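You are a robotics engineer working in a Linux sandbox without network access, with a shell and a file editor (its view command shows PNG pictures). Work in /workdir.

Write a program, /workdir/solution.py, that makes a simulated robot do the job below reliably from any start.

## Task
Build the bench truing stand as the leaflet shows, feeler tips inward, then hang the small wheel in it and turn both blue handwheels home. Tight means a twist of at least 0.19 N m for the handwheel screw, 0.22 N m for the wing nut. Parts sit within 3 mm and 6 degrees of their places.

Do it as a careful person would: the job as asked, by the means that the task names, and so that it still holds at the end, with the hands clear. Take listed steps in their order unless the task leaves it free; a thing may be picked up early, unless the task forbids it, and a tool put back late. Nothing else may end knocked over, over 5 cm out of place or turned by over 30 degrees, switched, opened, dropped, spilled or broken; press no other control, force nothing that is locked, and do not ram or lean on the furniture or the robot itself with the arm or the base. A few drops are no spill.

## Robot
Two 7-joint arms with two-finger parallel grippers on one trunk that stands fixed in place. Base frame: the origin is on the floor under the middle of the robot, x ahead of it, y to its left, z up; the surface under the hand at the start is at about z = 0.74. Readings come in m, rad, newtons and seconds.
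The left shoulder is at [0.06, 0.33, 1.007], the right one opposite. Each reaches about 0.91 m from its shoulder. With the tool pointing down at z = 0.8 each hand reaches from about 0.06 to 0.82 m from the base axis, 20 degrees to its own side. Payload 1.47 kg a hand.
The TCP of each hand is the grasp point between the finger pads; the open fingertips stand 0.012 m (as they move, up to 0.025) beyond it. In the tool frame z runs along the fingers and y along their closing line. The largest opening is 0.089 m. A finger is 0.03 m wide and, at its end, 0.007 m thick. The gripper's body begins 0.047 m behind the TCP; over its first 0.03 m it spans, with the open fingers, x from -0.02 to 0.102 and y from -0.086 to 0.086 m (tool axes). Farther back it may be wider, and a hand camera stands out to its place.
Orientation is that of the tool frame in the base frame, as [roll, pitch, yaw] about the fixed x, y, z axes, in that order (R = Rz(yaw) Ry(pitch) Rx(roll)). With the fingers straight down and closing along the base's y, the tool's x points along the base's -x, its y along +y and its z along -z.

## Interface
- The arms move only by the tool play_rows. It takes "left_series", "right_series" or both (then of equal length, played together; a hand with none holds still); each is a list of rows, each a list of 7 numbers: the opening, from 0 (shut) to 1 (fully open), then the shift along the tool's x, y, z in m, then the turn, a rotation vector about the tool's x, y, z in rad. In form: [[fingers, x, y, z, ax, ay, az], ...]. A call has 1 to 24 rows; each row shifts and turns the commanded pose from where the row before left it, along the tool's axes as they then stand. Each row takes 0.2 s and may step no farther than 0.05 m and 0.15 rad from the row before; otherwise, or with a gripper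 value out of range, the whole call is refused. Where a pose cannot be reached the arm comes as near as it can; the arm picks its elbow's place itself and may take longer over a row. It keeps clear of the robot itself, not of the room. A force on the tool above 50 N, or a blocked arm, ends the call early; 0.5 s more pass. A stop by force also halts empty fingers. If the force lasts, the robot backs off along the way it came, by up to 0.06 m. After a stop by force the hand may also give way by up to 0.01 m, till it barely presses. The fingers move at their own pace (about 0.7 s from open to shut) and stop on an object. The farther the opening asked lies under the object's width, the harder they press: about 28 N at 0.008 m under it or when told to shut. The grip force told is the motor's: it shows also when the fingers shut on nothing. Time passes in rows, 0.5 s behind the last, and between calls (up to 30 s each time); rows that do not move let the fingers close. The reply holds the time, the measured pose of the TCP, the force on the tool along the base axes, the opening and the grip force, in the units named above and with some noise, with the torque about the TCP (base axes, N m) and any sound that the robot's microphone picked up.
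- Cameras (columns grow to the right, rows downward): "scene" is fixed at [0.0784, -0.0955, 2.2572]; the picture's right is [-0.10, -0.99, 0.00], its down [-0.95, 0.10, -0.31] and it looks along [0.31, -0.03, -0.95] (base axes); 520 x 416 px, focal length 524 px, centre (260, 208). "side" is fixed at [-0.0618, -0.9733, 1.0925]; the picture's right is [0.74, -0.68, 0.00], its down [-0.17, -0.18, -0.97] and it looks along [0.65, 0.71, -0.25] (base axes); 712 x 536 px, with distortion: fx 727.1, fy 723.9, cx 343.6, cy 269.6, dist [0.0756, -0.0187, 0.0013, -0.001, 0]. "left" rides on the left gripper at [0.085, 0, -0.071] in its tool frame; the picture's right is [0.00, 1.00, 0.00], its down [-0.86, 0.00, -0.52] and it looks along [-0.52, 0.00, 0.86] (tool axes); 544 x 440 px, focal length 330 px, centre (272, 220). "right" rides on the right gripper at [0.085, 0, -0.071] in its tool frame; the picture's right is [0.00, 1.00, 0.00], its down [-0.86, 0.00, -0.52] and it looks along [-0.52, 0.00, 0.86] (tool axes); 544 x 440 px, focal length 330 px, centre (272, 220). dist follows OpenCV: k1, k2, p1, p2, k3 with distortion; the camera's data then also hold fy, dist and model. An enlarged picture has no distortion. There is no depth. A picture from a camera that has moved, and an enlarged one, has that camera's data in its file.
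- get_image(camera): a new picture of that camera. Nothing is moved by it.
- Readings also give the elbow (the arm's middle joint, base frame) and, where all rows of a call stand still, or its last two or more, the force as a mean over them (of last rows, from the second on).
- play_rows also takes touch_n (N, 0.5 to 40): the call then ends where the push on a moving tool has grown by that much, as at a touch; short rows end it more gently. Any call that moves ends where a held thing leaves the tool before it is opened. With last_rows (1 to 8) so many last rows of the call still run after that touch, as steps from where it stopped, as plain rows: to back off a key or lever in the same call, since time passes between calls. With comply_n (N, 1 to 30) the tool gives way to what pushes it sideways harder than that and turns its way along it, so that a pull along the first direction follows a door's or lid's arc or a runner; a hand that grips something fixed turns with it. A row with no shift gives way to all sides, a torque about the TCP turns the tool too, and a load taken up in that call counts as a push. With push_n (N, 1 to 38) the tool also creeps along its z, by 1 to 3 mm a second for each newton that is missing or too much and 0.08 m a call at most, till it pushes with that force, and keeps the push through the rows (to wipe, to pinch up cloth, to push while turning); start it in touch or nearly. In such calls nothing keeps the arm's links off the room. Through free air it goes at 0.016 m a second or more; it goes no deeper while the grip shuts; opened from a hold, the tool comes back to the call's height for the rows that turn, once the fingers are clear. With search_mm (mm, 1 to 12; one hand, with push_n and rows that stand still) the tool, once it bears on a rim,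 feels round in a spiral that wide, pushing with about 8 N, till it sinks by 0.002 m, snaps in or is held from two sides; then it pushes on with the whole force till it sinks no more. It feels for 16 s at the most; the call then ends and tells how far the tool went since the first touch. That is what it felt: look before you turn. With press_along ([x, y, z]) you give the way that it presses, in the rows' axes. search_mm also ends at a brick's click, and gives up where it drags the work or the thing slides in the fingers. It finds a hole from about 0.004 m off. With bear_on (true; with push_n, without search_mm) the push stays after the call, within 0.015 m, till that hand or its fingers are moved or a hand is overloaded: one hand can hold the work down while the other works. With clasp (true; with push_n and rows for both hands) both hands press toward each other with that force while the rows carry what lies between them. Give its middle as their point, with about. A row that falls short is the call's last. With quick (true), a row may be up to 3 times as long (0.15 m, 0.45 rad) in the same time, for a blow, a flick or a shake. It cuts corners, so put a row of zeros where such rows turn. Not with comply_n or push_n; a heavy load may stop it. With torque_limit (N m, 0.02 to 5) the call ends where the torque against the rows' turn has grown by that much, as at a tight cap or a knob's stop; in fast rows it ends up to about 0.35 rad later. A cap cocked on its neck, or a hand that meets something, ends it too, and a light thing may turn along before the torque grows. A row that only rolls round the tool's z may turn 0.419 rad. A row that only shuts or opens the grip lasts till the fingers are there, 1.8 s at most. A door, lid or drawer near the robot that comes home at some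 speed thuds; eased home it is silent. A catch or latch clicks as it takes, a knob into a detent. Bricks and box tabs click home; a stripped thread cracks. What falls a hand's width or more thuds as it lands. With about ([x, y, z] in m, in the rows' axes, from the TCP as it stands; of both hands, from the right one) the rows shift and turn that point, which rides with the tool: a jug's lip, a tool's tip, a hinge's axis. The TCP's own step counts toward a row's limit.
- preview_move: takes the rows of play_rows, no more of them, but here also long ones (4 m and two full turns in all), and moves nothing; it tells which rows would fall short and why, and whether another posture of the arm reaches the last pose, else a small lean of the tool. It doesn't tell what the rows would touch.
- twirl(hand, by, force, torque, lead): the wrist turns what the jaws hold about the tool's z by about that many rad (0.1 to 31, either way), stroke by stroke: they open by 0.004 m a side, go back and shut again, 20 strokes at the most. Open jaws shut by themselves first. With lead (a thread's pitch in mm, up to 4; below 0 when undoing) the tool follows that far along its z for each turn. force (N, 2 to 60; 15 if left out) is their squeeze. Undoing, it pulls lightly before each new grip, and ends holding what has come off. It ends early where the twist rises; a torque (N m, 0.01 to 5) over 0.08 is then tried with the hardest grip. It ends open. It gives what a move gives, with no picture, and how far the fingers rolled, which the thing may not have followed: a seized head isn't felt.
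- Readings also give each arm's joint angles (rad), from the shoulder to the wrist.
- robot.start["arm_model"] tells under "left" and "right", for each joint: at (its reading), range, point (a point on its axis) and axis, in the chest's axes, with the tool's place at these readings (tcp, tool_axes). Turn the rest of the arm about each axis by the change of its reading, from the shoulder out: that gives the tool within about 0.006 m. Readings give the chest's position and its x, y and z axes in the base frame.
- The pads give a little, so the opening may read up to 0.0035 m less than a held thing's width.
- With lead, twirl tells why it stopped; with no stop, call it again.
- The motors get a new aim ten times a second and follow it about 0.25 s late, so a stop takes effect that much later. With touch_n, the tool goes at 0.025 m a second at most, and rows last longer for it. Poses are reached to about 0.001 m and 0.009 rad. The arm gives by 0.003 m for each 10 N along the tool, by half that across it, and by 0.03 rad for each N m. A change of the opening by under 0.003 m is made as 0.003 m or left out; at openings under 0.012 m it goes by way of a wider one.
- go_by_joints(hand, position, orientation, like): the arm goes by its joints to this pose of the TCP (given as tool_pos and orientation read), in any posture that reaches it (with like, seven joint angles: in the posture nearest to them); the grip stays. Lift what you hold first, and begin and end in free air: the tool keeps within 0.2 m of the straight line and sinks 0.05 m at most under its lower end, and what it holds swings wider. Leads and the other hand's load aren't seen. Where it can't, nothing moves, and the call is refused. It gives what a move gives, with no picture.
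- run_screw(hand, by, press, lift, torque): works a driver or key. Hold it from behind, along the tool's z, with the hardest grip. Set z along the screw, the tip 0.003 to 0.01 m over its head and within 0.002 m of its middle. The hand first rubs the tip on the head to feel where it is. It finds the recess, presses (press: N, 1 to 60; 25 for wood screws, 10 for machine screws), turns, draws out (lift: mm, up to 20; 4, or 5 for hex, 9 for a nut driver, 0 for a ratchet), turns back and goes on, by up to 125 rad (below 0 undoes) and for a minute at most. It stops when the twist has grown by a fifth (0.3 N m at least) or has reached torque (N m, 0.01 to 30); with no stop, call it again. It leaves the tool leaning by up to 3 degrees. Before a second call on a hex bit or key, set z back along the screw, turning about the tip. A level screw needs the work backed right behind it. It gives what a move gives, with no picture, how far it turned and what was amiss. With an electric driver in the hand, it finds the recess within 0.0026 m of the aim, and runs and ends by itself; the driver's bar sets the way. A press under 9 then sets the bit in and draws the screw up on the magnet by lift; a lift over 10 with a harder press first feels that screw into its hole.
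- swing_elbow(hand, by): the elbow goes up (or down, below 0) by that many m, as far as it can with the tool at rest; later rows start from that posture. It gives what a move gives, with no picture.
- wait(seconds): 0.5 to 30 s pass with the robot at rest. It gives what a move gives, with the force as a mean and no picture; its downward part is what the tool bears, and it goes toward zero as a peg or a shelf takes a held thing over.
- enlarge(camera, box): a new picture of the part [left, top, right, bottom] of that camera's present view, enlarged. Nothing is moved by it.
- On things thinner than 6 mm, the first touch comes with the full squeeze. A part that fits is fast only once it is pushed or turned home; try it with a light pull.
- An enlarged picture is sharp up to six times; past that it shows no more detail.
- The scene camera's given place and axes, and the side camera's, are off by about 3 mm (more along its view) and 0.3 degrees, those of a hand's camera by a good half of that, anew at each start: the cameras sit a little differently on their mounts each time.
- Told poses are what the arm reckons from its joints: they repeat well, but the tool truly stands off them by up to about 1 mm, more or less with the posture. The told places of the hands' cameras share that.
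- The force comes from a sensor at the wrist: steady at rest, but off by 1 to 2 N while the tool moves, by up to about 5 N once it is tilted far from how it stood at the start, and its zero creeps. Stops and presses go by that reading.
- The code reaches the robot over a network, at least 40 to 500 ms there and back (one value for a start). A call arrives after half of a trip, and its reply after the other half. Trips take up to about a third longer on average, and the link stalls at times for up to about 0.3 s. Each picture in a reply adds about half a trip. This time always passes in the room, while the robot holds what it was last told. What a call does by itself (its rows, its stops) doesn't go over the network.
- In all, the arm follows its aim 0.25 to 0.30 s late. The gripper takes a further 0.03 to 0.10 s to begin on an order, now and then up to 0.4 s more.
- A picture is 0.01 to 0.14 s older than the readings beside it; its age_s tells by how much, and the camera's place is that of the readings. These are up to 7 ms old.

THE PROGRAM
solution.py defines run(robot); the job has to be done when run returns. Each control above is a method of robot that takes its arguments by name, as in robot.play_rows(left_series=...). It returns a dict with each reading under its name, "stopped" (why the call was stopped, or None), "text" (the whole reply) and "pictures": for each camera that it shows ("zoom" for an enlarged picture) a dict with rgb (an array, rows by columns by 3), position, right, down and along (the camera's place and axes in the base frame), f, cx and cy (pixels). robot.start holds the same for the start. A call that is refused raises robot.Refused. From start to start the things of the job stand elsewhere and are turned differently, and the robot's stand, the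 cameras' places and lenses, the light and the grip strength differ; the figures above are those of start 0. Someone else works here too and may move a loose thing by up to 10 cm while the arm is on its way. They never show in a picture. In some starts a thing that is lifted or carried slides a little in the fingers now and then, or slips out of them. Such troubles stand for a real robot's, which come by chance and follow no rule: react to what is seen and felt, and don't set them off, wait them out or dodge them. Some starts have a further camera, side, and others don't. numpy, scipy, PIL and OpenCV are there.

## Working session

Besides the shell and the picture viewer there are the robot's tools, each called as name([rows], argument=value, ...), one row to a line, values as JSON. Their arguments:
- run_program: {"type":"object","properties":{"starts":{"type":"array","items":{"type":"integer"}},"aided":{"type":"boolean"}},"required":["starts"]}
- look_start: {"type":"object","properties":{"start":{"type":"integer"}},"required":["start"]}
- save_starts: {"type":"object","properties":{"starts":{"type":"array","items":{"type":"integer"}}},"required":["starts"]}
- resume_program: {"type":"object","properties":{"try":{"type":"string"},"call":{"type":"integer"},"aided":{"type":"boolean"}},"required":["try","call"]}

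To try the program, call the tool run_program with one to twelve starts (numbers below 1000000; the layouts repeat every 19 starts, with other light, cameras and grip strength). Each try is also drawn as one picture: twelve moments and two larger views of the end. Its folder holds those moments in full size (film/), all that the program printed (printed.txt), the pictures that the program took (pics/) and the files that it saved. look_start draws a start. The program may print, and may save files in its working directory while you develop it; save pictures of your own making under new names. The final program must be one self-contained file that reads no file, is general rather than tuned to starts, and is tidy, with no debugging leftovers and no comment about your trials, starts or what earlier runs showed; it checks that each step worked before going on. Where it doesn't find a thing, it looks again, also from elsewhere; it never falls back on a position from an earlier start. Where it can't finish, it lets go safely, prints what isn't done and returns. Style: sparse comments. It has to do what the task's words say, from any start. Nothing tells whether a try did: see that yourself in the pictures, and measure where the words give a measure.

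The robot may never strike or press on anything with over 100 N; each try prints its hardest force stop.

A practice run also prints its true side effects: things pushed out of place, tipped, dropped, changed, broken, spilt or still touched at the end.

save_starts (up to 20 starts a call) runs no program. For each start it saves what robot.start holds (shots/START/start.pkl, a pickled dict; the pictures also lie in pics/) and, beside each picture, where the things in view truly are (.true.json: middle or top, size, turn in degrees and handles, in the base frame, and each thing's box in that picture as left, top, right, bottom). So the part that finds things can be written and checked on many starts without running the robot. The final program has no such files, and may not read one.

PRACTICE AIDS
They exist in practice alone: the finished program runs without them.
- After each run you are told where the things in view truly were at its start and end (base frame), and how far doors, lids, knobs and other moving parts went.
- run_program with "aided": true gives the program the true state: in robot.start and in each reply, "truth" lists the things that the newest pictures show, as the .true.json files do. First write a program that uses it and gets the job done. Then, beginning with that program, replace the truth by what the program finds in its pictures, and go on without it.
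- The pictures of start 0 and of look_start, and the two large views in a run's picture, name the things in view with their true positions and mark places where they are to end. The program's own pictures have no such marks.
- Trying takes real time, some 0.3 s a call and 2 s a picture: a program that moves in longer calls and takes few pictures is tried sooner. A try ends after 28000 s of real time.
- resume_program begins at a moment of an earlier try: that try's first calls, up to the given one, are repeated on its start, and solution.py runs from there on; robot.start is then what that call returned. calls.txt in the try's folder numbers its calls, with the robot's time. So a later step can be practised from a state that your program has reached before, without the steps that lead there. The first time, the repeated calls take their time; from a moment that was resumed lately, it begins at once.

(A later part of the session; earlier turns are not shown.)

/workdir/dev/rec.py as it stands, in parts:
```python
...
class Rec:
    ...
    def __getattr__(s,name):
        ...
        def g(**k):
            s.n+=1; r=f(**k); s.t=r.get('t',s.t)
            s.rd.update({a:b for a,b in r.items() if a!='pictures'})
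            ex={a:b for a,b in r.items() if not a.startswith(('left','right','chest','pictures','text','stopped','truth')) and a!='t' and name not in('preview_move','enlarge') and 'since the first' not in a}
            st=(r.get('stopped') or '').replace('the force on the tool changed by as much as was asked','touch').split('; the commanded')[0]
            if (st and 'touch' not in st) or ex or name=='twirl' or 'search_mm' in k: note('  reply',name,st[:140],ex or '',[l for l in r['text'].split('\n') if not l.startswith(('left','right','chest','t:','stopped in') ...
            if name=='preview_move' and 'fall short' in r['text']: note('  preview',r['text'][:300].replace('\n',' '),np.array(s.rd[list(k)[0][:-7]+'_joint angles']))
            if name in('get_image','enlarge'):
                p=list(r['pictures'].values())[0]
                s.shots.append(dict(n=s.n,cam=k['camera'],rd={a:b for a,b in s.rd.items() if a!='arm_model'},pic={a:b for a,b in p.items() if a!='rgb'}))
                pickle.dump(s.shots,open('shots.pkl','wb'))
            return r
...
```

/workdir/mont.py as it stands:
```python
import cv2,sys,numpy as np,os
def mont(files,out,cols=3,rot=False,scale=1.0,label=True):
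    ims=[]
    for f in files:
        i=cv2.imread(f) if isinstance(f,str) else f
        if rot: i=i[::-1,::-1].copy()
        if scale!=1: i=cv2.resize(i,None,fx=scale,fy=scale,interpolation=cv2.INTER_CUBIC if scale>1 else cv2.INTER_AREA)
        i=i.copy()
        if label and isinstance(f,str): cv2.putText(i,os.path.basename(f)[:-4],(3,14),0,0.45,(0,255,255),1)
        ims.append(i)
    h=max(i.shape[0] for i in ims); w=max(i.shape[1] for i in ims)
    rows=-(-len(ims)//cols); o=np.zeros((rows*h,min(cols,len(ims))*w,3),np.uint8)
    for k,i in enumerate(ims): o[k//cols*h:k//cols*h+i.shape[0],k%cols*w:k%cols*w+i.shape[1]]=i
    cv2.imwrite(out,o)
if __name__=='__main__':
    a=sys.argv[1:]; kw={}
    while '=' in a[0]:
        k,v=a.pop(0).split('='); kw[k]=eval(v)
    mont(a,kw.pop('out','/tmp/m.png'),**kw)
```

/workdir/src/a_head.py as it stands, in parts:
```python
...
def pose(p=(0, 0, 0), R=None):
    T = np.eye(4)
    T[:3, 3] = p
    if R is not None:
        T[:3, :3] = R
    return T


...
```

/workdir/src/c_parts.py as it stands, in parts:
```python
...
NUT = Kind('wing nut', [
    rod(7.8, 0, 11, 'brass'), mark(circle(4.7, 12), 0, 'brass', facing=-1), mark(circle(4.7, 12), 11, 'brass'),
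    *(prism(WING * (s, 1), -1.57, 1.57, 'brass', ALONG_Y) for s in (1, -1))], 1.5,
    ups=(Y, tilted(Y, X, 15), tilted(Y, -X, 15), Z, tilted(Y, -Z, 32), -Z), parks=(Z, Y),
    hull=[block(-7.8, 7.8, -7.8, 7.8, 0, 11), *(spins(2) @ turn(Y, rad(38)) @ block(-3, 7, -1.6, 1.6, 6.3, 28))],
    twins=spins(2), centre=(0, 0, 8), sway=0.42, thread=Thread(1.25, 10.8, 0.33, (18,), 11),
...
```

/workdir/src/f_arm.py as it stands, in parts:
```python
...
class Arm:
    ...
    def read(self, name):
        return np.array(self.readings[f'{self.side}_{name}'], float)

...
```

```bash
cd /workdir; sed -i "s/name not in('preview_move','enlarge')/name not in('preview_move','enlarge','get_image')/" dev/rec.py; cat > lg <<'EOF'
#!/usr/bin/env python3
# lg RUN [from to] [width]
import sys,glob,re
a=sys.argv[1:]; f=glob.glob('/workdir/runs/'+a[0].replace(':','_start')+('' if ':' in a[0] else '*')+'/log.txt')[0]
lo,hi=(int(a[1]),int(a[2])) if len(a)>2 else (0,1e9); w=int(a[3]) if len(a)>3 else 150; n=0; last=None
for l in open(f):
    m=re.match(r'\[(\d+) (\d+)s\] *(.*)',l)
    if m: n=int(m[1]); t=m[3]
    elif l.startswith('    ') or not l.strip(' ~^\n'): continue
    else: t=l.strip()
    if not lo<=n<=hi or 'get_image' in t or 'torque grew' in t or t.startswith('stroke') and 'ALL' not in a: continue
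    t=re.sub(r'(\d\.\d)\d+(?=[ \]])',r'\1',t) if 0 else t
    t=re.sub(r'\[[^\[\]]*\]',lambda x:'('+' '.join('%g'%round(float(v),1) if re.match(r'^-?[\d.]+(e.*)?$',v) else v for v in x[0][1:-1].replace(',',' ').split())+')',t).replace('reply play_rows stopped in ','').replace('it sank and bears again, or is held from two sides','sank')[:w]
    print(('' if n==last else '\n%d '%n)+t,end='; '); last=n
print()
EOF
./lg 025:14 0 440
```

```text
1 elbow (-0.6 -0.3 0.3 2.1 0.1 1.4 2.8); 
24 pegs (0.9 0.9 0.9 0 0 0); stock () 738.00 (('bas' 381 15 762) ('lea' 601 7 873) ('tra' 480 -396 754) ('gau' 301 -464 751) ('upr' 499 273 823) ('upr' 515 -260 823) ('fee' 391 -4; === site 0; plan upright left 1 True; 
32 relocate upright 0.63 (-0 0.3 -0.1) 0.12; 
41 gripped upright 40.80 (-0.3 0 0.2) (-0.4 -0.6 0.6); 
46 held 0.43 (-0.7 -0.8 0.7) (0.1 0.1 -0.3); stand 0.68 (0.3 -0.2 0.3) 0.13; aim (1.1 -0.9 1); 
51 in -0.77 (-0.6 0.1 -0.8) (0 -0.2 -3.7); 
54 stand 0.41 (-0.6 1.3 -1.2) 0.04; mounted 0.30 (-0.1 0.1 0) 0.08; === site 1; plan upright right 4 True; 
61 relocate upright 0.64 (-0.6 -0.5 0.1) 0.34; 
70 gripped upright 40.80 (0.6 -0.1 0.5) (0.6 0.6 0.2); 
72 elbow (0.7 -0.1 -0.6 2.3 0.2 0.9 -1.7); 
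76 held 0.47 (0.5 -0.7 -1.2) (-0.1 -0 -0.1); stand 0.64 (1.2 -1.1 0.2) -0.14; aim (1.4 -2.1 -0.3); 
83 in 1.23 (0 -0.1 1.2) (-0.3 -0.7 -2.4); 
86 stand 0.46 (-0.2 0.2 1.1) -0.10; mounted 0.28 (0.1 -0.1 1.4) 0.23; === site 2; plan gauge bar right 0 True; 
90 relocate gauge bar 0.80 (-0.1 1.3 0) 0.14; 
97 gripped gauge bar 28.00 (0.3 -0.4 0.2) (-0.2 0.1 0.1); 
99 elbow (0.1 -0.4 -0.8 2.9 -0.5 0.6 -1.8); 
103 held 0.66 (-0 -1.3 -1.7) (-0.1 -0.3 0.2); stand 0.54 (0.1 0.6 0.2) 0.01; aim (0.1 -0.8 -2.6); 
110 in 1.53 (0.1 -0.4 1.5) (-0.5 -0.3 -2.6); 
113 wiggled 1.43 (0.2 -0.2 1.4) (0.2 -0.4 -2.5); 
116 stand 0.73 (0.3 0.2 1.1) 0.52; mounted 0.75 (0.1 -0.1 0.1) 0.23; === site 3; plan washer right 1 True; 
117 elbow (0.2 0.1 0.7 2.4 -0.1 0.7 1); 
121 relocate washer 0.71 (0.6 1.1 -0) 0.02; 
128 gripped washer 24.00 (0.5 0.8 -0.9) (0 0 0.3); 
134 held 0.55 (-3.4 -0.8 1.4) (0.8 2.4 0); stand 0.22 (0.7 -2.3 0.2) -0.13; aim (1.8 -5.7 0.4); 
137 held 0.55 (0.4 -0.1 -0) (-0.1 -0.4 -0); stand 0.21 (0.3 -0.2 0.1) -0.07; aim (-0 0 -0.1); 
141 in 6.28 (0.4 -0.1 6.3) (-0.1 -0.3 0.8); 
142 row 2 (right hand): sank  ; felt -2.62 (-1.4 2 -2.6) (-1 -0.6 1.9); 
145 stand 0.45 (-0.2 0.2 -0.3) -0.07; mounted 0.72 (-0.4 0.4 -0.5) 2.14; === site 4; plan washer right 0 True; 
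146 elbow (0.6 0.7 0.4 1.5 -0.2 1 2.1); 
150 relocate washer 0.73 (0.9 -0.2 -0) 0.03; 
156 gripped washer 23.20 (-0.5 -0.6 0.3) (-0.2 -0.2 -0.2); 
162 held 0.67 (-3.5 -0.8 1.4) (0.8 2.5 -0); stand 0.28 (-2.3 -0.2 -0.8) -0.04; aim (-3.5 3.2 0.7); 
168 in 6.78 (-0.4 0.1 6.8) (-0.3 -0.1 0.5); 
169 row 2 (right hand): sank  ; felt -2.62 (0.2 -1.8 -2.6) (0.4 -0.2 0.5); 
172 stand 0.50 (-0.1 -0.1 -0.4) -0.11; mounted 0.74 (-0.6 0.1 0.1) 2.40; === site 5; plan washer right 1 True; 
177 relocate washer 0.74 (1.1 0.2 -0) 0.03; 
184 gripped washer 23.20 (0.1 -0.1 0.1) (-0.4 -0.3 -0.1); 
190 held 0.60 (-0.4 -0.9 -0.2) (0.5 0 0); stand 0.61 (-0.4 -0 1) 0.32; aim (-0.4 1 1.2); 
195 in -0.46 (0 -0.1 -0.5) (-0.4 0.2 0.1); 
198 stand 0.70 (0.1 0.1 0.1) -0.10; mounted 0.76 (-0.5 0.2 0.3) 1.88; === site 6; plan wing nut right 49 False; 
203 relocate wing nut 0.53 (0.5 -0.7 -0) 2.41; 
211 gripped wing nut 34.80 (0.3 0.1 -0.2) (-0.2 -0.4 0.5); 
212 unwind (0.1 0.6 0 1.7 0.1 1 0.7); 
220 held 0.65 (0.5 -0.8 -0.2) (0.4 -2.8 -1.2); 
224 set down True (0.3 -0.8 -0.5) (-0.3 -0.1 0.6); 
227 relocate wing nut 0.58 (1.4 -3.8 -0) 15.07; plan wing nut left 3 False; 
228 elbow (-0.2 -0.1 0.7 2.5 0.3 0.8 0.9); 
235 relocate wing nut 0.50 (-1.9 1.2 -0) 0.42; 
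242 row 1 (left hand): the held thing left the tool  ; gripped wing nut 29.60 (0.8 0.3 0.1) (-0.5 -0.2 0.1); 
244 plan wing nut left 3 False; 
247 relocate wing nut 0.10 (1.8 0.8 0) 6.07; searched 0.44 (-3.9 3.4 0); plan wing nut right 3 False; 
248 elbow (0.7 0.5 0.3 1.8 -0.2 0.9 1.1); 
255 relocate wing nut 0.61 (-0.3 -0.1 0) 0.07; 
261 gripped wing nut 39.20 (-0.5 0.8 -0.3) (-0.1 0 0.3); 
267 held 0.65 (-0.1 -1 -0.1) (1.2 -1.3 -0.9); 
270 set down True (-1 0.5 0.1) (-0.1 -0.2 0.6); 
272 TROUBLE the right arm did not arrive (None); === site trouble; plan wing nut right 0 True; 
276 relocate wing nut 0.16 (-1.9 1.8 -0.5) 17.41; searched 0.51 (-2.4 -2.8 -3.5); plan wing nut right 0 True; 
277 elbow (0.2 0.2 0.7 2.3 0.6 0.6 -0.4); 
280 relocate wing nut 0.55 (-0.3 0.6 0) 0.51; 
289 gripped wing nut 4.00 (-0.2 -0.5 0.4) (-0.4 -0.5 0); 
291 elbow (0.5 0.3 0.5 2.2 -0.2 0.7 0.3); 
295 held 0.12 (-0.8 -0.7 -0.4) (0.8 1.1 -0.6); stand 0.38 (0.7 -0.8 0.2) -0.04; aim (0.6 0.3 -0.2); 
301 started (0.8 -0.2 -3.8) (-1.8 -0.9 3.8) 0.04; 
351 stand 0.52 (-0.5 1.3 0.8) -0.13; mounted 0.52 (-0.1 0.9 1.2) 1.13; === site 7; plan wing nut right 21 False; 
356 relocate wing nut 0.60 (1.3 -0.2 0.1) 0.26; 
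365 gripped wing nut 30.00 (0.6 -0.5 0.7) (-0.3 -0.1 0.2); 
367 plan wing nut right 21 False; 
370 relocate wing nut 0.00 (-1.6 -1.4 -0.1) 4.02; 
377 seek wing nut (464 -309 748) (); 
384 seek wing nut (464 -309 748) [(((527 -313 748)), ((-0.3 1 0)))]; plan wing nut right 49 False; 
389 relocate wing nut 0.57 (0.7 -2 0) 0.68; 
396 gripped wing nut 24.40 (0.6 -0.8 2.4) (-0.2 -0.1 3.4); 
398 plan wing nut right 49 False; 
401 relocate wing nut 0.05 (-1 0.8 -0) 4.20; searched 0.47 (6.7 -4.1 4.9); plan wing nut right 42 False; 
404 relocate wing nut 0.52 (-2.4 1.5 -2.6) 5.96; 
413 gripped wing nut 11.20 (-0.2 -0.1 -0.3) (0.2 -0.2 0); 
418 held 0.45 (-6.1 -0.4 0.7) (0.2 4 0.1); 
420 set down False (-0.2 -0 -1.1) (-0.2 -0.1 0.1); 
423 relocate wing nut 0.23 (-1 0.8 0) 16.20; searched 0.62 (-6.5 3 -0); plan wing nut right 3 False; 
424 elbow (0.8 0.3 0.3 2.1 -0.2 0.6 -1.4); 
427 relocate wing nut 0.62 (0.8 1.9 0) 0.47; 
433 gripped wing nut 30.40 (1.9 2.2 4.6) (1.2 0.2 6); 
435 plan wing nut right 3 False; 
438 relocate wing nut 0.47 (0.4 1.8 0) 9.20; 
```

```bash
cd /workdir; ./mm 4 0.62 025_start14/ov_0134* 025_start14/ov_0162* 025_start14/ov_0235* 025_start14/ov_0247_s* 025_start14/ov_0356* 025_start14/ov_0370* 025_start14/ov_0389* 025_start14/ov_0401_s* 025_start14/ov_0404* 025_start14/ov_0420* 025_start14/ov_0427* 025_start14/ov_0438*
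```

```text
['ov_0134_aim.png', 'ov_0162_aim.png', 'ov_0235_relocate.png', 'ov_0247_searched.png', 'ov_0356_relocate.png', 'ov_0370_relocate.png', 'ov_0389_relocate.png', 'ov_0401_searched.png', 'ov_0404_relocate.png', 'ov_0420_setdown.png', 'ov_0427_relocate.png', 'ov_0438_relocate.png']
```

View /tmp/m.png

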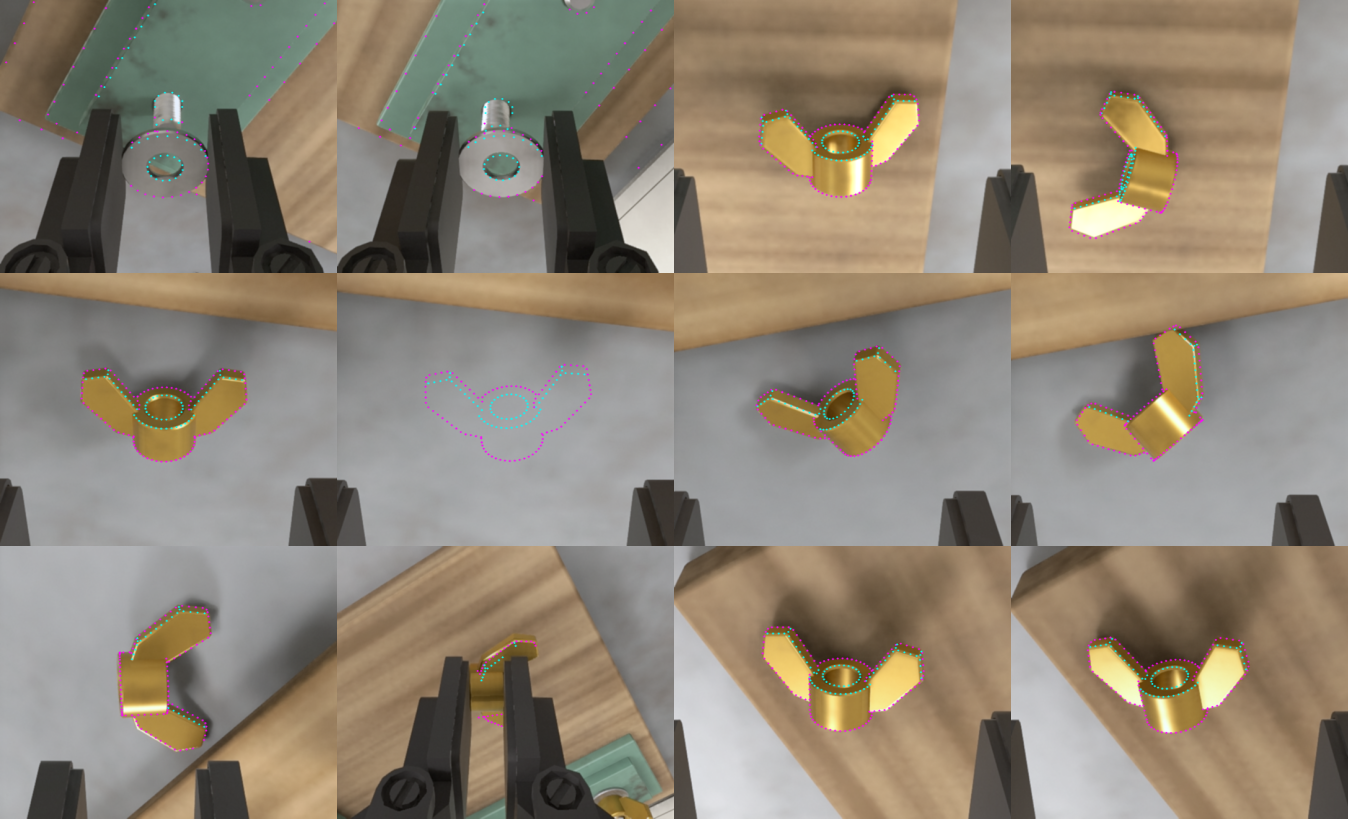

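```bash
cd /workdir; python3 - <<'EOF'
exec(open('/workdir/dev/lib.py').read())
for i,g in enumerate(NUT.grips):
    if i%2==0 : print(i,'w%.0f'%g.width,(g.pose[:3,2]).round(1).tolist(),end=' | ')
import re
print()
for f in sorted(glob.glob('/workdir/runs/025*/log.txt')):
    o=[]
    for l in open(f):
        if 'plan wing' in l: cur=l.split()[5][0]+l.split()[6]
        if 'relocate wing' in l: rel=l.split()[-1]
        if 'gripped wing' in l:
            v=re.findall(r'-?\d+\.\d*',l.split('nut')[1]); o.append('%s@%s:%s(dz%.1f F%.0f)'%(cur,l.split()[0][1:],v[0][:4],float(v[3]),float(v[6])))
    print(f.split('/')[3][9:],' '.join(o))
EOF
```

```text
0 w3 [0.0, 0.0, -1.0] | 2 w40 [0.0, -1.0, 0.0] | 4 w39 [0.1, -1.0, 0.0] | 6 w39 [-0.1, -1.0, 0.0] | 8 w39 [0.2, -1.0, 0.0] | 10 w39 [-0.2, -1.0, 0.0] | 12 w39 [0.3, -1.0, 0.0] | 14 w39 [-0.3, -1.0, 0.0] | 16 w40 [0.0, -1.0, 0.0] | 18 w40 [0.0, -1.0, 0.2] | 20 w40 [0.0, -1.0, -0.2] | 22 w40 [0.0, -0.9, 0.3] | 24 w40 [0.0, -0.9, -0.3] | 26 w40 [0.0, -0.9, 0.5] | 28 w40 [0.0, -0.9, -0.5] | 30 w22 [0.0, -1.0, 0.0] | 32 w22 [0.0, -1.0, 0.1] | 34 w22 [0.0, -1.0, -0.1] | 36 w22 [0.0, -1.0, 0.3] | 38 w22 [0.0, -1.0, -0.3] | 40 w11 [0.0, -1.0, 0.0] | 42 w11 [0.0, -1.0, 0.2] | 44 w34 [0.0, -1.0, 0.0] | 46 w34 [-0.1, -1.0, 0.1] | 48 w34 [0.1, -1.0, -0.1] | 50 w34 [-0.2, -0.9, 0.3] | 52 w34 [0.2, -0.9, -0.3] | 54 w34 [-0.3, -0.9, 0.4] | 56 w34 [0.3, -0.9, -0.4] | 58 w34 [0.0, -1.0, 0.0] | 60 w34 [-0.1, -1.0, -0.1] | 62 w34 [0.1, -1.0, 0.1] | 64 w34 [-0.2, -0.9, -0.3] | 66 w34 [0.2, -0.9, 0.3] | 68 w34 [-0.3, -0.9, -0.4] | 70 w34 [0.3, -0.9, 0.4] | 
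14 r49@211:34.8(dz-0.2 F0) l3@242:29.6(dz0.1 F0) r3@261:39.2(dz-0.3 F0) r0@289:4.00(dz0.4 F0) r21@365:30.0(dz0.7 F0) r49@396:24.4(dz2.4 F3) r42@413:11.2(dz-0.3 F0) r3@433:30.4(dz4.6 F6) r3@447:29.2(dz4.4 F1) r3@455:29.6(dz0.9 F3) r43@472:11.2(dz-0.9 F0) r3@491:28.8(dz4.4 F7) r3@505:39.2(dz-0.7 F1) l0@530:4.00(dz-0.5 F0) r3@603:40.0(dz1.0 F0) l0@632:4.00(dz0.3 F0)
15 
16 r64@189:34.8(dz0.3 F-1) r22@202:30.0(dz2.8 F2) r42@229:11.2(dz-0.7 F0) r3@254:39.2(dz1.7 F7)
17 r3@202:40.0(dz0.4 F0)
18 
19 r29@227:40.0(dz0.3 F1) r0@244:3.90(dz-0.4 F0)
25 r50@225:34.7(dz0.2 F-0) r3@247:39.1(dz2.3 F0) l0@270:4.00(dz-0.7 F-0) l0@352:4.00(dz0.3 F-0) l0@440:4.00(dz-0.4 F0) l0@527:4.00(dz-0.7 F-0) l0@614:4.00(dz0.1 F0)
31 r56@191:34.7(dz-0.2 F0) l3@217:39.5(dz-0.1 F0) l0@236:3.90(dz0.1 F0) r28@305:40.0(dz0.1 F2) r0@331:3.90(dz-0.2 F-0) r3@399:40.0(dz-0.1 F0) r0@418:3.90(dz0.1 F0)
```

```bash
cd /workdir; for s in 14 16 25 31 19 17; do echo "--$s"; grep -E "wing nut|set down" runs/025_start$s/log.txt | grep -E "relocate|searched|set down|gripped" | awk '{printf("%s%s:%s ",substr($3,1,3),$1,($3=="gripped")?$6:$NF)}' | tr -d '[' | cut -c1-700; echo; done; ls runs/025_start31 | grep -E "ov_0(19|2[01])"; ls runs/025_start25 | grep -E "ov_02[345]"
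```

```text
--14
rel203:2.41 gri211:34.80 set224:0.6] rel227:15.07 rel235:0.42 gri242:29.60 rel247:6.07 rel255:0.07 gri261:39.20 set270:0.6] rel276:17.41 rel280:0.51 gri289:4.00 rel356:0.26 gri365:30.00 rel370:4.02 rel389:0.68 gri396:24.40 rel401:4.20 rel404:5.96 gri413:11.20 set420:0.1] rel423:16.20 rel427:0.47 gri433:30.40 rel438:9.20 gri447:29.20 rel452:5.83 gri455:29.60 rel460:1.16 rel463:0.16 gri472:11.20 set479:0.6] rel482:1.94 rel485:0.26 gri491:28.80 rel496:4.98 gri505:39.20 set513:0.2] rel516:11.66 rel523:0.84 gri530:4.00 rel594:0.22 gri603:40.00 set612:1.8] rel615:0.81 rel623:0.56 gri632:4.00 set740:2.1] 

--16
rel184:0.17 gri189:34.80 rel199:0.23 gri202:30.00 rel207:1.78 rel220:14.29 rel223:0.96 gri229:11.20 set238:] rel241:9.58 rel245:2.08 gri254:39.20 rel273:3.56 rel281:4.57 

--25
set127:] rel216:0.18 gri225:34.70 set235:-0.4] rel238:15.07 rel241:2.78 gri247:39.10 set254:-0.5] rel257:17.23 rel264:7.34 gri270:4.00 set341:-0.2] rel344:0.60 rel347:0.35 gri352:4.00 set425:-0.1] rel428:2.85 rel431:3.21 gri440:4.00 set512:-0.2] rel515:0.88 rel518:2.45 gri527:4.00 set599:0.2] rel602:0.41 rel605:0.83 gri614:4.00 

--31
rel187:0.14 gri191:34.70 set199:-0.5] rel202:15.27 rel211:0.09 gri217:39.50 set224:3.3] rel227:15.04 rel230:0.73 gri236:3.90 rel300:0.04 gri305:40.00 set314:0.3] rel317:0.43 rel322:0.75 gri331:3.90 rel390:0.12 gri399:40.00 set407:0.2] rel410:0.32 rel414:0.56 gri418:3.90 set549:0.2] set682:-1.8] set758:-1.4] 

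--19
rel218:0.13 gri227:40.00 set234:-0.1] rel237:0.18 rel240:0.51 gri244:3.90 

--17
rel194:0.95 gri202:40.00 set210:0.3] rel213:0.56 

ov_0199_setdown.png
ov_0202_relocate.png
ov_0211_relocate.png
ov_0235_setdown.png
ov_0238_relocate.png
ov_0238_searched.png
ov_0241_relocate.png
ov_0254_setdown.png
ov_0257_relocate.png
```

```bash
cd /workdir; ./lg 025:15 60 270; ./lg 025:18 20 260 | cut -c1-330; ls runs/025_start15 runs/025_start19 | grep state
```

```text
60 held 0.50 (-1.2 0.1 3.3) (0.5 0.1 -0.7); stand 0.56 (-0 -0 0.2) 0.02; aim (0.3 0.1 3.7); 
66 in 18.52 (0.4 -0.4 18.5) (0 -0.7 -3.2); 
67 row 2 (left hand): sank  ; felt 0.51 (0.1 -3.6 0.5) (0.4 0 -2.4); 
70 stand 0.40 (-0 -0.5 1.1) -0.17; mounted 0.34 (-0 -2 -0.5) 0.28; === site 1; plan upright right 4 True; 
71 elbow (1.1 0.2 -0.7 1.9 0.1 0.8 0.3); 
78 relocate upright 0.64 (1.1 -1.3 0) 0.16; 
84 gripped upright 40.70 (0.2 0.3 0.3) (1 0.1 -0.8); 
87 row 4 (right hand): the held thing left the tool  ; TROUBLE the upright has left the fingers; === site trouble; 
90 seek upright (745 -210 940) [(((756 -224 823)), ((-0 -0 1)))]; plan upright right 4 True; 
94 relocate upright 0.60 (0.2 -0.8 -0) 0.14; 
103 gripped upright 40.70 (0.3 0.1 -0.2) (0.7 0.2 -1.1); 
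108 held 0.45 (-0.4 0.7 0.4) (-0.1 0.1 0); stand 0.63 (2.2 4 0.1) 0.18; aim (2.5 4.7 -0.5); 
111 held 0.45 (-0.2 0.1 0.3) (0 -0 -0); stand 0.50 (0.5 -0.1 0.2) -0.01; aim (0.7 -0 0.4); 
117 in -0.66 (0.2 -0.3 -0.7) (-0.2 0.5 -2); 
120 stand 0.46 (-0.2 -0.5 -0.3) -0.01; mounted 0.31 (-0.1 0.2 0.1) 0.26; === site 2; plan gauge bar right 0 True; 
124 relocate gauge bar 0.68 (-0 0.5 0.1) 0.04; 
133 gripped gauge bar 28.00 (-0.7 -0.1 -0.4) (-0.2 0.4 0); 
138 held 0.78 (-0 -0.2 0.1) (0.3 -0.1 -0.3); stand 0.49 (1.1 0.3 0.1) 0.14; aim (1.1 0.2 0.3); 
146 in 0.22 (-0.4 -0.1 0.2) (0.1 -0.2 -2.2); 
149 stand 0.73 (-0.4 0.1 -0) 0.29; mounted 0.74 (-0.1 0 0.1) 0.29; === site 3; plan washer right 2 False; 
153 relocate washer 0.72 (0.8 -0.5 -0) 0.01; 
161 gripped washer 23.90 (0.3 -0.6 0.4) (0.2 0.5 0.1); 
166 held 0.52 (-0.5 -0.1 0.3) (0 0.9 0); 
169 set down True (-0.7 0.5 3.1) (-0.1 0.2 1.2); 
172 relocate washer 0.74 (-0.8 0.8 -0) 0.02; plan washer left 2 True; 
176 elbow (-0 -0.6 -0.4 2.1 -0.2 1.6 0.5); 
180 relocate washer 0.71 (-2.1 -2.1 -0) 0.00; 
183 gripped washer 23.90 (-0.6 -1.3 1.1) (-1.3 -3.1 1.3); 
187 held 0.60 (-4.7 -0 1.1) (-0 3.7 0); stand 0.32 (-0.5 -4.2 -0.2) -0.15; aim (2.7 -7.5 1.5); 
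190 held 0.61 (1.6 0 -0) (-0 -2 0); stand 0.33 (0.4 -0.3 0.3) -0.22; aim (-0.7 0.8 0.2); 
196 in 4.56 (0 0.2 4.6) (-0.3 -0.8 -0.1); 
199 wiggled 0.96 (-0.2 -0 1) (0 -0.5 -0.1); 
202 stand 0.21 (-0.9 0.7 -0.8) 0.01; mounted 0.73 (-0.6 1 2.8) 2.70; === site 4; plan washer right 2 True; 
209 relocate washer 0.72 (0.9 -0.2 -0) 0.02; 
218 gripped washer 23.20 (-0.6 0.1 -0.3) (0.4 0.2 0.9); 
223 held 0.59 (-2.6 -0.1 -0.3) (0 1.6 -0); stand 0.35 (0.8 1.9 -0.7) -0.13; aim (2.7 3.7 0.1); 
229 in 6.05 (-0.1 0.5 6) (0 -0.2 0.1); 
230 row 2 (right hand): sank  ; felt -0.45 (-0.4 -2 -0.5) (-0.3 0.8 0.8); 
233 stand 0.50 (0.1 -0.6 -0.9) 0.03; mounted 0.60 (-0.4 -0.5 -1) 0.68; === site 5; plan washer right 0 True; 
237 relocate washer 0.64 (0.9 -0.4 -0) 0.02; 
245 gripped washer 23.20 (0.4 0.3 0) (0.4 -0.2 0.2); 
250 held 0.66 (-3.3 -0.1 1.4) (0.1 2.8 -0.1); stand 0.41 (1.2 0.1 -0.2) 0.06; aim (-1.6 2 1.9); 
258 in 0.67 (0.9 -0.1 0.7) (1.3 0 -0.1); 
261 stand 0.67 (-0.3 0.6 -0.6) 0.10; mounted 0.76 (0.1 0.1 -0.8) 1.95; === site 6; TROUBLE no hand can bring the wing nut to its place; === site trouble; TROUBLE no hand can bring the wing nut to its place; === site trouble; TROUBLE no hand can bring the wing nut to its place; === site trouble; TROUBLE no hand can bring the wing nut to its place; === site trouble; TROUBLE no hand can bring the wing nut to its place; === site trouble; Traceback (most recent call last):; File "solution.py", line 2048, in run; File "solution.py", line 1980, in work; <run_path>.Trouble: gave up; 

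24 pegs (0.8 0.8 0.7 0 0 0); stock ('wing nut') 792.40 (('bas' 420 73 762) ('lea' 662 97 873) ('tra' 542 -292 754) ('gau' 334 -407 751) ('upr' 490 338 823) ('upr' 522 -182 823) ('; 
30 elbow (-0.2 -0.5 -0.3 2.3 0.1 0.8 -0.1); 
48 pegs (0 0 0); stock () 792.40 (('bas' 420 73 762) ('lea' 662 97 873) ('tra' 542 -291 754) ('gau' 334 -406 751) ('upr' 490 338 823) ('upr' 522 -182 823) ('fee' 453 -; === site 0; plan upright left 1 True; 
52 relocate upright 0.67 (1.1 -0.1 0.1) 0.12; 
58 gripped upright 40.80 (0.1 -0 0) (0.5 -0.9 0.6); 
60 elbow (0.5 -0.2 -0.5 2.4 -0.1 1 -1.7); 
64 held 0.50 (-0.9 -0.3 0.2) (0 0.1 -0.5); stand 0.57 (0.5 -0.1 0.4) 0.19; aim (1.5 -0.4 1.1); 
69 in -0.73 (0 0 -0.7) (0 -0.3 -3.1); 
72 stand 0.39 (0.3 0.8 -0) -0.09; mounted 0.27 (-0.3 0.2 -1.6) 0.16; === site 1; plan upright right 4 True; 
79 relocate upright 0.52 (-0.6 -0.4 0) 0.62; 
85 gripped upright 40.80 (-0.1 0.3 0.3) (-0.5 0.1 0.3); 
90 held 0.42 (1 0.8 -0.4) (0.1 -0.3 -0); stand 0.55 (-1.3 1.6 0.5) 0.05; aim (-2.2 2.2 -0.2); 
97 in 0.55 (-0 0.7 0.6) (0.8 -0.7 -1.4); 
100 stand 0.40 (0.1 0 0.5) -0.07; mounted 0.23 (-0.4 0.1 -0.8) 0.33; === site 2; plan gauge bar right 0 True; 
104 relocate gauge bar 0.70 (-0 0.5 -0.1) 0.18; 
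111 gripped gauge bar 28.00 (-0.3 0.2 -0.2) (0.2 0 0.2); 
113 elbow (-0 -0.3 -0.3 2.9 -0.2 0.5 -2); 
117 held 0.61 (0.1 0.1 0.1) (-0.2 -0.3 0.1); stand 0.48 (0.8 -0.5 0) 0.08; aim (0.7 -0.4 -0.4); 
123 in 19.25 (-0.8 -0.5 19.2) (-0.1 -0.3 -2.3); 
124 row 2 (right hand): sank  ; felt 0.35 (-2.2 -0.1 0.3) (0.1 -0.2 -1.3); 
127 stand 0.56 (-1.2 0.1 0.1) -0.20; mounted 0.59 (-0.2 0 -0.2) 0.33; === site 3; plan washer right 3 True; 
128 elbow (0.6 0.3 0.3 2.1 -0.1 0.8 1); 
132 relocate washer 0.73 (-2.4 -0.2 -3.2) 1.08; 
141 gripped washer 22.80 (0.6 -0.2 -0.4) (0.2 -0.2 0.1); 
147 held 0.54 (-1 0.1 -0.9) (0.1 -3.4 0); stand 0.24 (0 -0.4 0.1) -0.06; aim (-0.8 -0.1 -1.1); 
156 in 3.65 (-0.4 0.5 3.6) (0.3 -0.6 0.8); 
160 wiggled 3.25 (-0.1 0.3 3.2) (0.5 -0.3 0.7); 
164 held 0.63 (0.3 -0 -0.5) (0 -0.8 -0); stand 0.19 (0.4 -0.4 -0.4) 0.06; aim (0.7 -0.5 -0.9); 
170 in 4.16 (-0 -0.2 4.2) (0.4 -0.4 0.8); 
174 wiggled 3.76 (-0 -0 3.8) (0.4 -0.5 0.7); 
178 held 0.64 (0.7 0 -0.2) (0 -1.1 -0); stand 0.17 (-0 -0.1 -0.2) 0.03; aim (0.6 -0.4 -0); 
187 in 3.45 (-0.2 0.3 3.5) (0.5 -0.5 0.7); 
190 wiggled 3.25 (-0.5 0.2 3.2) (0.3 -0.3 0.9); 
194 held 0.60 (0.9 0.1 -0.4) (0.1 -2.1 -0); stand 0.16 (0 0 -0.2) 0.02; aim (0.8 -0.5 -0.4); 
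200 in 3.87 (-0.3 0.3 3.9) (0.4 -0.6 0.8); 
204 wiggled 3.47 (-0.6 0.2 3.5) (0.1 -0.3 0.8); 
205 TROUBLE the washer does not go in; === site trouble; 
206 elbow (0.8 1 0.3 1 -0.3 1.1 -1.6); 
211 held 0.64 (1.1 -0.2 -0.7) (-0.1 -2.3 0); 
214 set down True (0.6 1 0.8) (-0.2 -0.2 0.6); 
217 relocate washer 0.68 (2.7 1.3 -1.5) 11.76; plan washer right 2 True; 
220 relocate washer 0.05 (-0.2 -0.4 -0.9) 28.50; 
224 seek washer (520 -262 758) (); 
227 seek washer (520 -262 758) (); 
228 elbow (-0.1 -0.3 0.5 2.5 -0.4 0.5 0.3); 
231 seek washer (520 -262 758) (); 
238 seek washer (520 -262 758) (); 
239 elbow (0.7 0.3 0.4 2 -1.6 0.4 1.1); 
248 elbow (-0.2 -0.6 -0.2 2.1 -0.1 1.6 0.4); 
state_0_25.pkl
state_1_70.pkl
state_2_120.pkl
state_3_149.pkl
state_4_202.pkl
state_5_233.pkl
state_6_261.pkl
state_trouble_261.pkl
state_trouble_87.pkl
state_0_24.pkl
state_1_54.pkl
state_2_110.pkl
state_3_136.pkl
state_4_164.pkl
state_5_191.pkl
state_6_214.pkl
state_7_304.pkl
state_trouble_304.pkl
```

```bash
cd /workdir && ls && wc -l src/* && cat build.py && cat src/a_head.py src/b_shape.py
```

```text
__pycache__
build.py
dev
lg
mm
mont.py
motion.py
pics
runs
shots
show_truth.py
solution.py
src
start0
   102 src/a_head.py
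   143 src/b_shape.py
    32 src/c_hand.py
   191 src/c_parts.py
   164 src/d_vision.py
   161 src/d_wfit.py
    93 src/e_chain.py
   276 src/f_arm.py
   189 src/g_bench.py
   137 src/h_plan.py
   480 src/i_job.py
  1968 total
import sys,glob
parts=[open(f).read().strip('\n') for f in sorted(glob.glob('/workdir/src/[a-z]_*.py'))]
for extra in sys.argv[1:]: parts.append(open(extra).read().strip('\n').replace("json.load(open('/workdir/dev/conf.json'))",repr(__import__('json').load(open('/workdir/dev/conf.json')))))
open('/workdir/solution.py','w').write('\n\n\n'.join(parts)+'\n')
"""Builds the bench truing stand, hangs the wheel in it and turns the handwheels home.

Lengths are in mm and poses are 4x4 matrices in the base frame; only the robot's own calls use metres.
"""
import itertools
from collections import namedtuple

import cv2
import numpy as np
from scipy import fft
from scipy.spatial.transform import Rotation

TABLE = 740.0
X, Y, Z = np.eye(3)
PI = np.pi
rad = np.radians


class Trouble(Exception):
    """A step did not work."""


class Slipped(Trouble):
    """A held thing has left the fingers."""


# ---------------------------------------------------------------- poses

def unit(v):
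    v = np.asarray(v, float)
    return v / max(np.linalg.norm(v), 1e-9)


def norm(v):
    return float(np.linalg.norm(v))


def pose(p=(0, 0, 0), R=None):
    T = np.eye(4)
    T[:3, 3] = p
    if R is not None:
        T[:3, :3] = R
    return T


def shift(x=0.0, y=0.0, z=0.0):
    return pose((x, y, z))


def turn(axis, angle=1.0):
    return pose(R=Rotation.from_rotvec(np.asarray(axis, float) * angle).as_matrix())


def level(x, y, z, yaw):
    return shift(x, y, z) @ turn(Z, yaw)


def frame(p, z, x):
    z = unit(z)
    x = unit(np.asarray(x) - z * np.dot(x, z))
    return pose(p, np.column_stack([x, np.cross(z, x), z]))


def inv(T):
    return pose(-T[:3, :3].T @ T[:3, 3], T[:3, :3].T)


def apply(T, P):
    return np.asarray(P, float) @ T[:3, :3].T + T[:3, 3]


def rotvec(R):
    return Rotation.from_matrix(R[:3, :3]).as_rotvec()


def yaw_of(v):
    return float(np.arctan2(v[1], v[0]))


def heading(yaw):
    return np.array([np.cos(yaw), np.sin(yaw), 0.0])


def wrap(a, period=2 * PI):
    return (a + period / 2) % period - period / 2


def angle(a, b):
    return float(np.arccos(np.clip(np.dot(unit(a), unit(b)), -1, 1)))


def moved(T, d):
    return pose(T[:3, 3] + d, T[:3, :3])


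def turned(T, rv, point):
    return pose(point) @ turn(rv) @ pose(-np.asarray(point)) @ T


def apart(A, B):
    return norm(A[:3, 3] - B[:3, 3]), norm(rotvec(A[:3, :3].T @ B[:3, :3]))


# ---------------------------------------------------------------- shapes

ALONG_X = frame((0, 0, 0), X, Y)
ALONG_Y = frame((0, 0, 0), -Y, X)


class Piece:
    """A convex solid and its edges: rows of start, end, the two faces' normals, and 'only as outline'."""

    def __init__(self, corners, planes, edges, colour, hull=None):
        self.corners, self.planes, self.edges, self.colour, self.hull = corners, planes, edges, colour, hull


def block(x0, x1, y0, y1, z0, z1):
    """A box, as the matrix that maps the cube from -1 to 1 onto it."""
    return pose(((x0 + x1) / 2, (y0 + y1) / 2, (z0 + z1) / 2), np.diag([x1 - x0, y1 - y0, z1 - z0]) / 2)


def room(moving, fixed, cap=40.0):
    """For each of the moving boxes about the least distance from the fixed ones; below 0 where they overlap."""
    A, B = (np.ascontiguousarray(M.reshape(-1, 4, 4)[:, :3].transpose(1, 2, 0), np.float32) for M in (moving, fixed))
    least, near = np.full(A.shape[2], cap, np.float32), True
    for a, b in zip(A, B):
        near = near & (np.abs(a[3, :, None] - b[3]) - np.abs(b[:3]).sum(0) < cap + np.abs(a[:3]).sum(0)[:, None])
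    i, j = np.nonzero(near)
    A, B = A[..., i], B[..., j]
    a, b = np.linalg.norm(A[:, :3], axis=0), np.linalg.norm(B[:, :3], axis=0)
    R = np.einsum('kin,kjn->ijn', A[:, :3] / a, B[:, :3] / b)
    t, S = np.einsum('kin,kn->in', A[:, :3] / a, B[:, 3] - A[:, 3]), np.abs(R)
    faces = np.maximum(np.abs(t) - a - (S * b).sum(1), np.abs((R * t[:, None]).sum(0)) - b - (S * a[:, None]).sum(0))
    p, q, a, t = [1, 2, 0], [2, 0, 1], a[:, None], t[:, None]
    edges = np.abs(t[q] * R[p] - t[p] * R[q]) - a[p] * S[q] - a[q] * S[p] - b[p] * S[:, q] - b[q] * S[:, p]
    edges = np.where(S < 0.999, edges / np.sqrt(np.maximum(1 - S * S, 1e-3)), -1e3)
    np.minimum.at(least, i, np.maximum(faces.max(0), edges.max((0, 1))))
    return least.reshape(moving.shape[:-2])


def prism(outline, z0, z1, colour, T=None, taper=1.0, upper=None, smooth=False, drawn=True):
    T = np.eye(4) if T is None else T
    outline = np.asarray(outline, float)
    n, middle, after = len(outline), outline.mean(0), np.roll(outline, -1, 0)
    upper = middle + (outline - middle) * taper if upper is None else np.asarray(upper, float)
    if np.sum(outline[:, 0] * after[:, 1] - outline[:, 1] * after[:, 0]) < 0:
        outline, upper = outline[::-1], upper[::-1]
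    low, top = apply(T, np.c_[outline, np.full(n, z0)]), apply(T, np.c_[upper, np.full(n, z1)])
    low2, top2 = np.roll(low, -1, 0), np.roll(top, -1, 0)
    sides = np.cross(low2 - low, top - low)
    sides /= np.linalg.norm(sides, axis=1)[:, None]
    up = np.tile(T[:3, 2], (n, 1))
    normals, on = np.vstack([sides, -up[0], up[0]]), np.vstack([low, low[0], top[0]])
    edges = np.vstack([np.c_[low, low2, sides, -up, np.zeros(n)], np.c_[top, top2, sides, up, np.zeros(n)],
                       np.c_[low, top, sides, np.roll(sides, 1, 0), np.full(n, smooth)]])
    (x0, y0), (x1, y1) = outline.min(0), outline.max(0)
    return Piece(np.vstack([low, top]), np.c_[normals, np.sum(normals * on, 1)], edges[:3 * n * drawn], colour,
                 T @ block(x0, x1, y0, y1, z0, z1))


def oblong(x0, x1, y0, y1):
    return [(x0, y0), (x1, y0), (x1, y1), (x0, y1)]


def box(x0, x1, y0, y1, z0, z1, colour, **more):
    return prism(oblong(x0, x1, y0, y1), z0, z1, colour, **more)


def circle(r, n, x=0.0, y=0.0, phase=0.0):
    a = phase + np.arange(n) * 2 * PI / n
    return np.c_[x + r * np.cos(a), y + r * np.sin(a)]


def rod(r, z0, z1, colour, x=0.0, y=0.0, n=20, **more):
    return prism(circle(r * (1 + 3.3 / n ** 2), n, x, y), z0, z1, colour, smooth=True, **more)


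def mark(outline, z, colour, T=None, facing=1):
    """The rim of a hole in a flat face."""
    T = np.eye(4) if T is None else T
    a = apply(T, np.c_[outline, np.full(len(outline), z)])
    up = np.tile(facing * T[:3, 2], (len(a), 1))
    return Piece(a[:0], None, np.c_[a, np.roll(a, -1, 0), up, up, np.zeros(len(a))], colour)


def hoop(r0, r1, half, colour, n=36):
    pieces, a = [], np.arange(n + 1) * 2 * PI / n
    grow = 1 + 3.3 / n ** 2
    for i in range(n):
        u, v = np.array([np.cos(a[i:i + 2]), np.sin(a[i:i + 2])]).T * grow
        piece = prism([r0 * u, r1 * u, r1 * v, r0 * v], -half, half, colour)
        piece.edges = piece.edges[[1, 3, 5, 7]]
        pieces.append(piece)
    return pieces


class Shape:
    """A thing made of convex pieces, with points along its edges."""

    def __init__(self, pieces, step=4.0):
        self.solids = [p for p in pieces if p.planes is not None]
        self.planes = np.vstack([p.planes for p in self.solids])
        self.starts = np.cumsum([0] + [len(p.planes) for p in self.solids[:-1]])
        self.corners = np.vstack([p.corners for p in self.solids])
        self.middle = (self.corners.min(0) + self.corners.max(0)) / 2
        self.radius = np.linalg.norm(self.corners - self.middle, axis=1).max()
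        self.colour = pieces[0].colour
        main = np.vstack([p.corners for p in self.solids if p.colour == self.colour])
        self.core = (main.min(0) + main.max(0)) / 2
        edges = np.vstack([p.edges for p in pieces])
        colours = np.concatenate([[p.colour] * len(p.edges) for p in pieces])
        length = np.linalg.norm(edges[:, 3:6] - edges[:, :3], axis=1)
        count = np.maximum(1, np.round(length / step)).astype(int)
        self.index = np.repeat(np.arange(len(edges)), count)
        self.share = np.concatenate([(np.arange(k) + 0.5) / k for k in count])
        e = edges[self.index]
        P, n1, n2 = e[:, :3] + self.share[:, None] * (e[:, 3:6] - e[:, :3]), e[:, 6:9], e[:, 9:12]
        sharp = np.sum(n1 * n2, 1) < 0.5
        beyond = self.depth(P + 0.4 * (n1 + n2)) < 0
        seam = (self.depth(P + 0.4 * n1 - 0.15 * n2) < 0) | (self.depth(P + 0.4 * n2 - 0.15 * n1) < 0)
        keep = ~(sharp & seam & ~beyond) & (self.depth(P) > -0.3)
        self.index, self.share, e = self.index[keep], self.share[keep], e[keep]
        self.points, self.n1, self.n2, self.smooth = P[keep], n1[keep], n2[keep], e[:, 12] > 0
        self.tangents = (e[:, 3:6] - e[:, :3]) / length[self.index, None]
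        self.weights = np.minimum(1.0, (length / count)[self.index] / step)
        self.colours = colours[self.index]

    def depth(self, P):
        """About the distance of each point from the surface; below 0 inside."""
        d = P @ self.planes[:, :3].T - self.planes[:, 3]
        return np.maximum.reduceat(d, self.starts, axis=1).min(1)

    def hides(self, eye, P):
        ray = P - eye
        t = np.clip(ray @ (self.middle - eye) / np.sum(ray * ray, 1), 0, 1)
        near = np.linalg.norm(eye + t[:, None] * ray - self.middle, axis=1) < self.radius
        hidden = np.zeros(len(P), bool)
        if near.any():
            rate = (ray[near] @ self.planes[:, :3].T).astype(np.float32)
            t = (self.planes[:, 3] - self.planes[:, :3] @ eye).astype(np.float32) / np.where(rate == 0, 1e-9, rate)
            enter = np.maximum.reduceat(np.where(rate < 0, t, 0), self.starts, axis=1)
            leave = np.minimum.reduceat(np.where(rate >= 0, t, 1), self.starts, axis=1)
            hidden[near] = (enter < leave).any(1)
        return hidden
```

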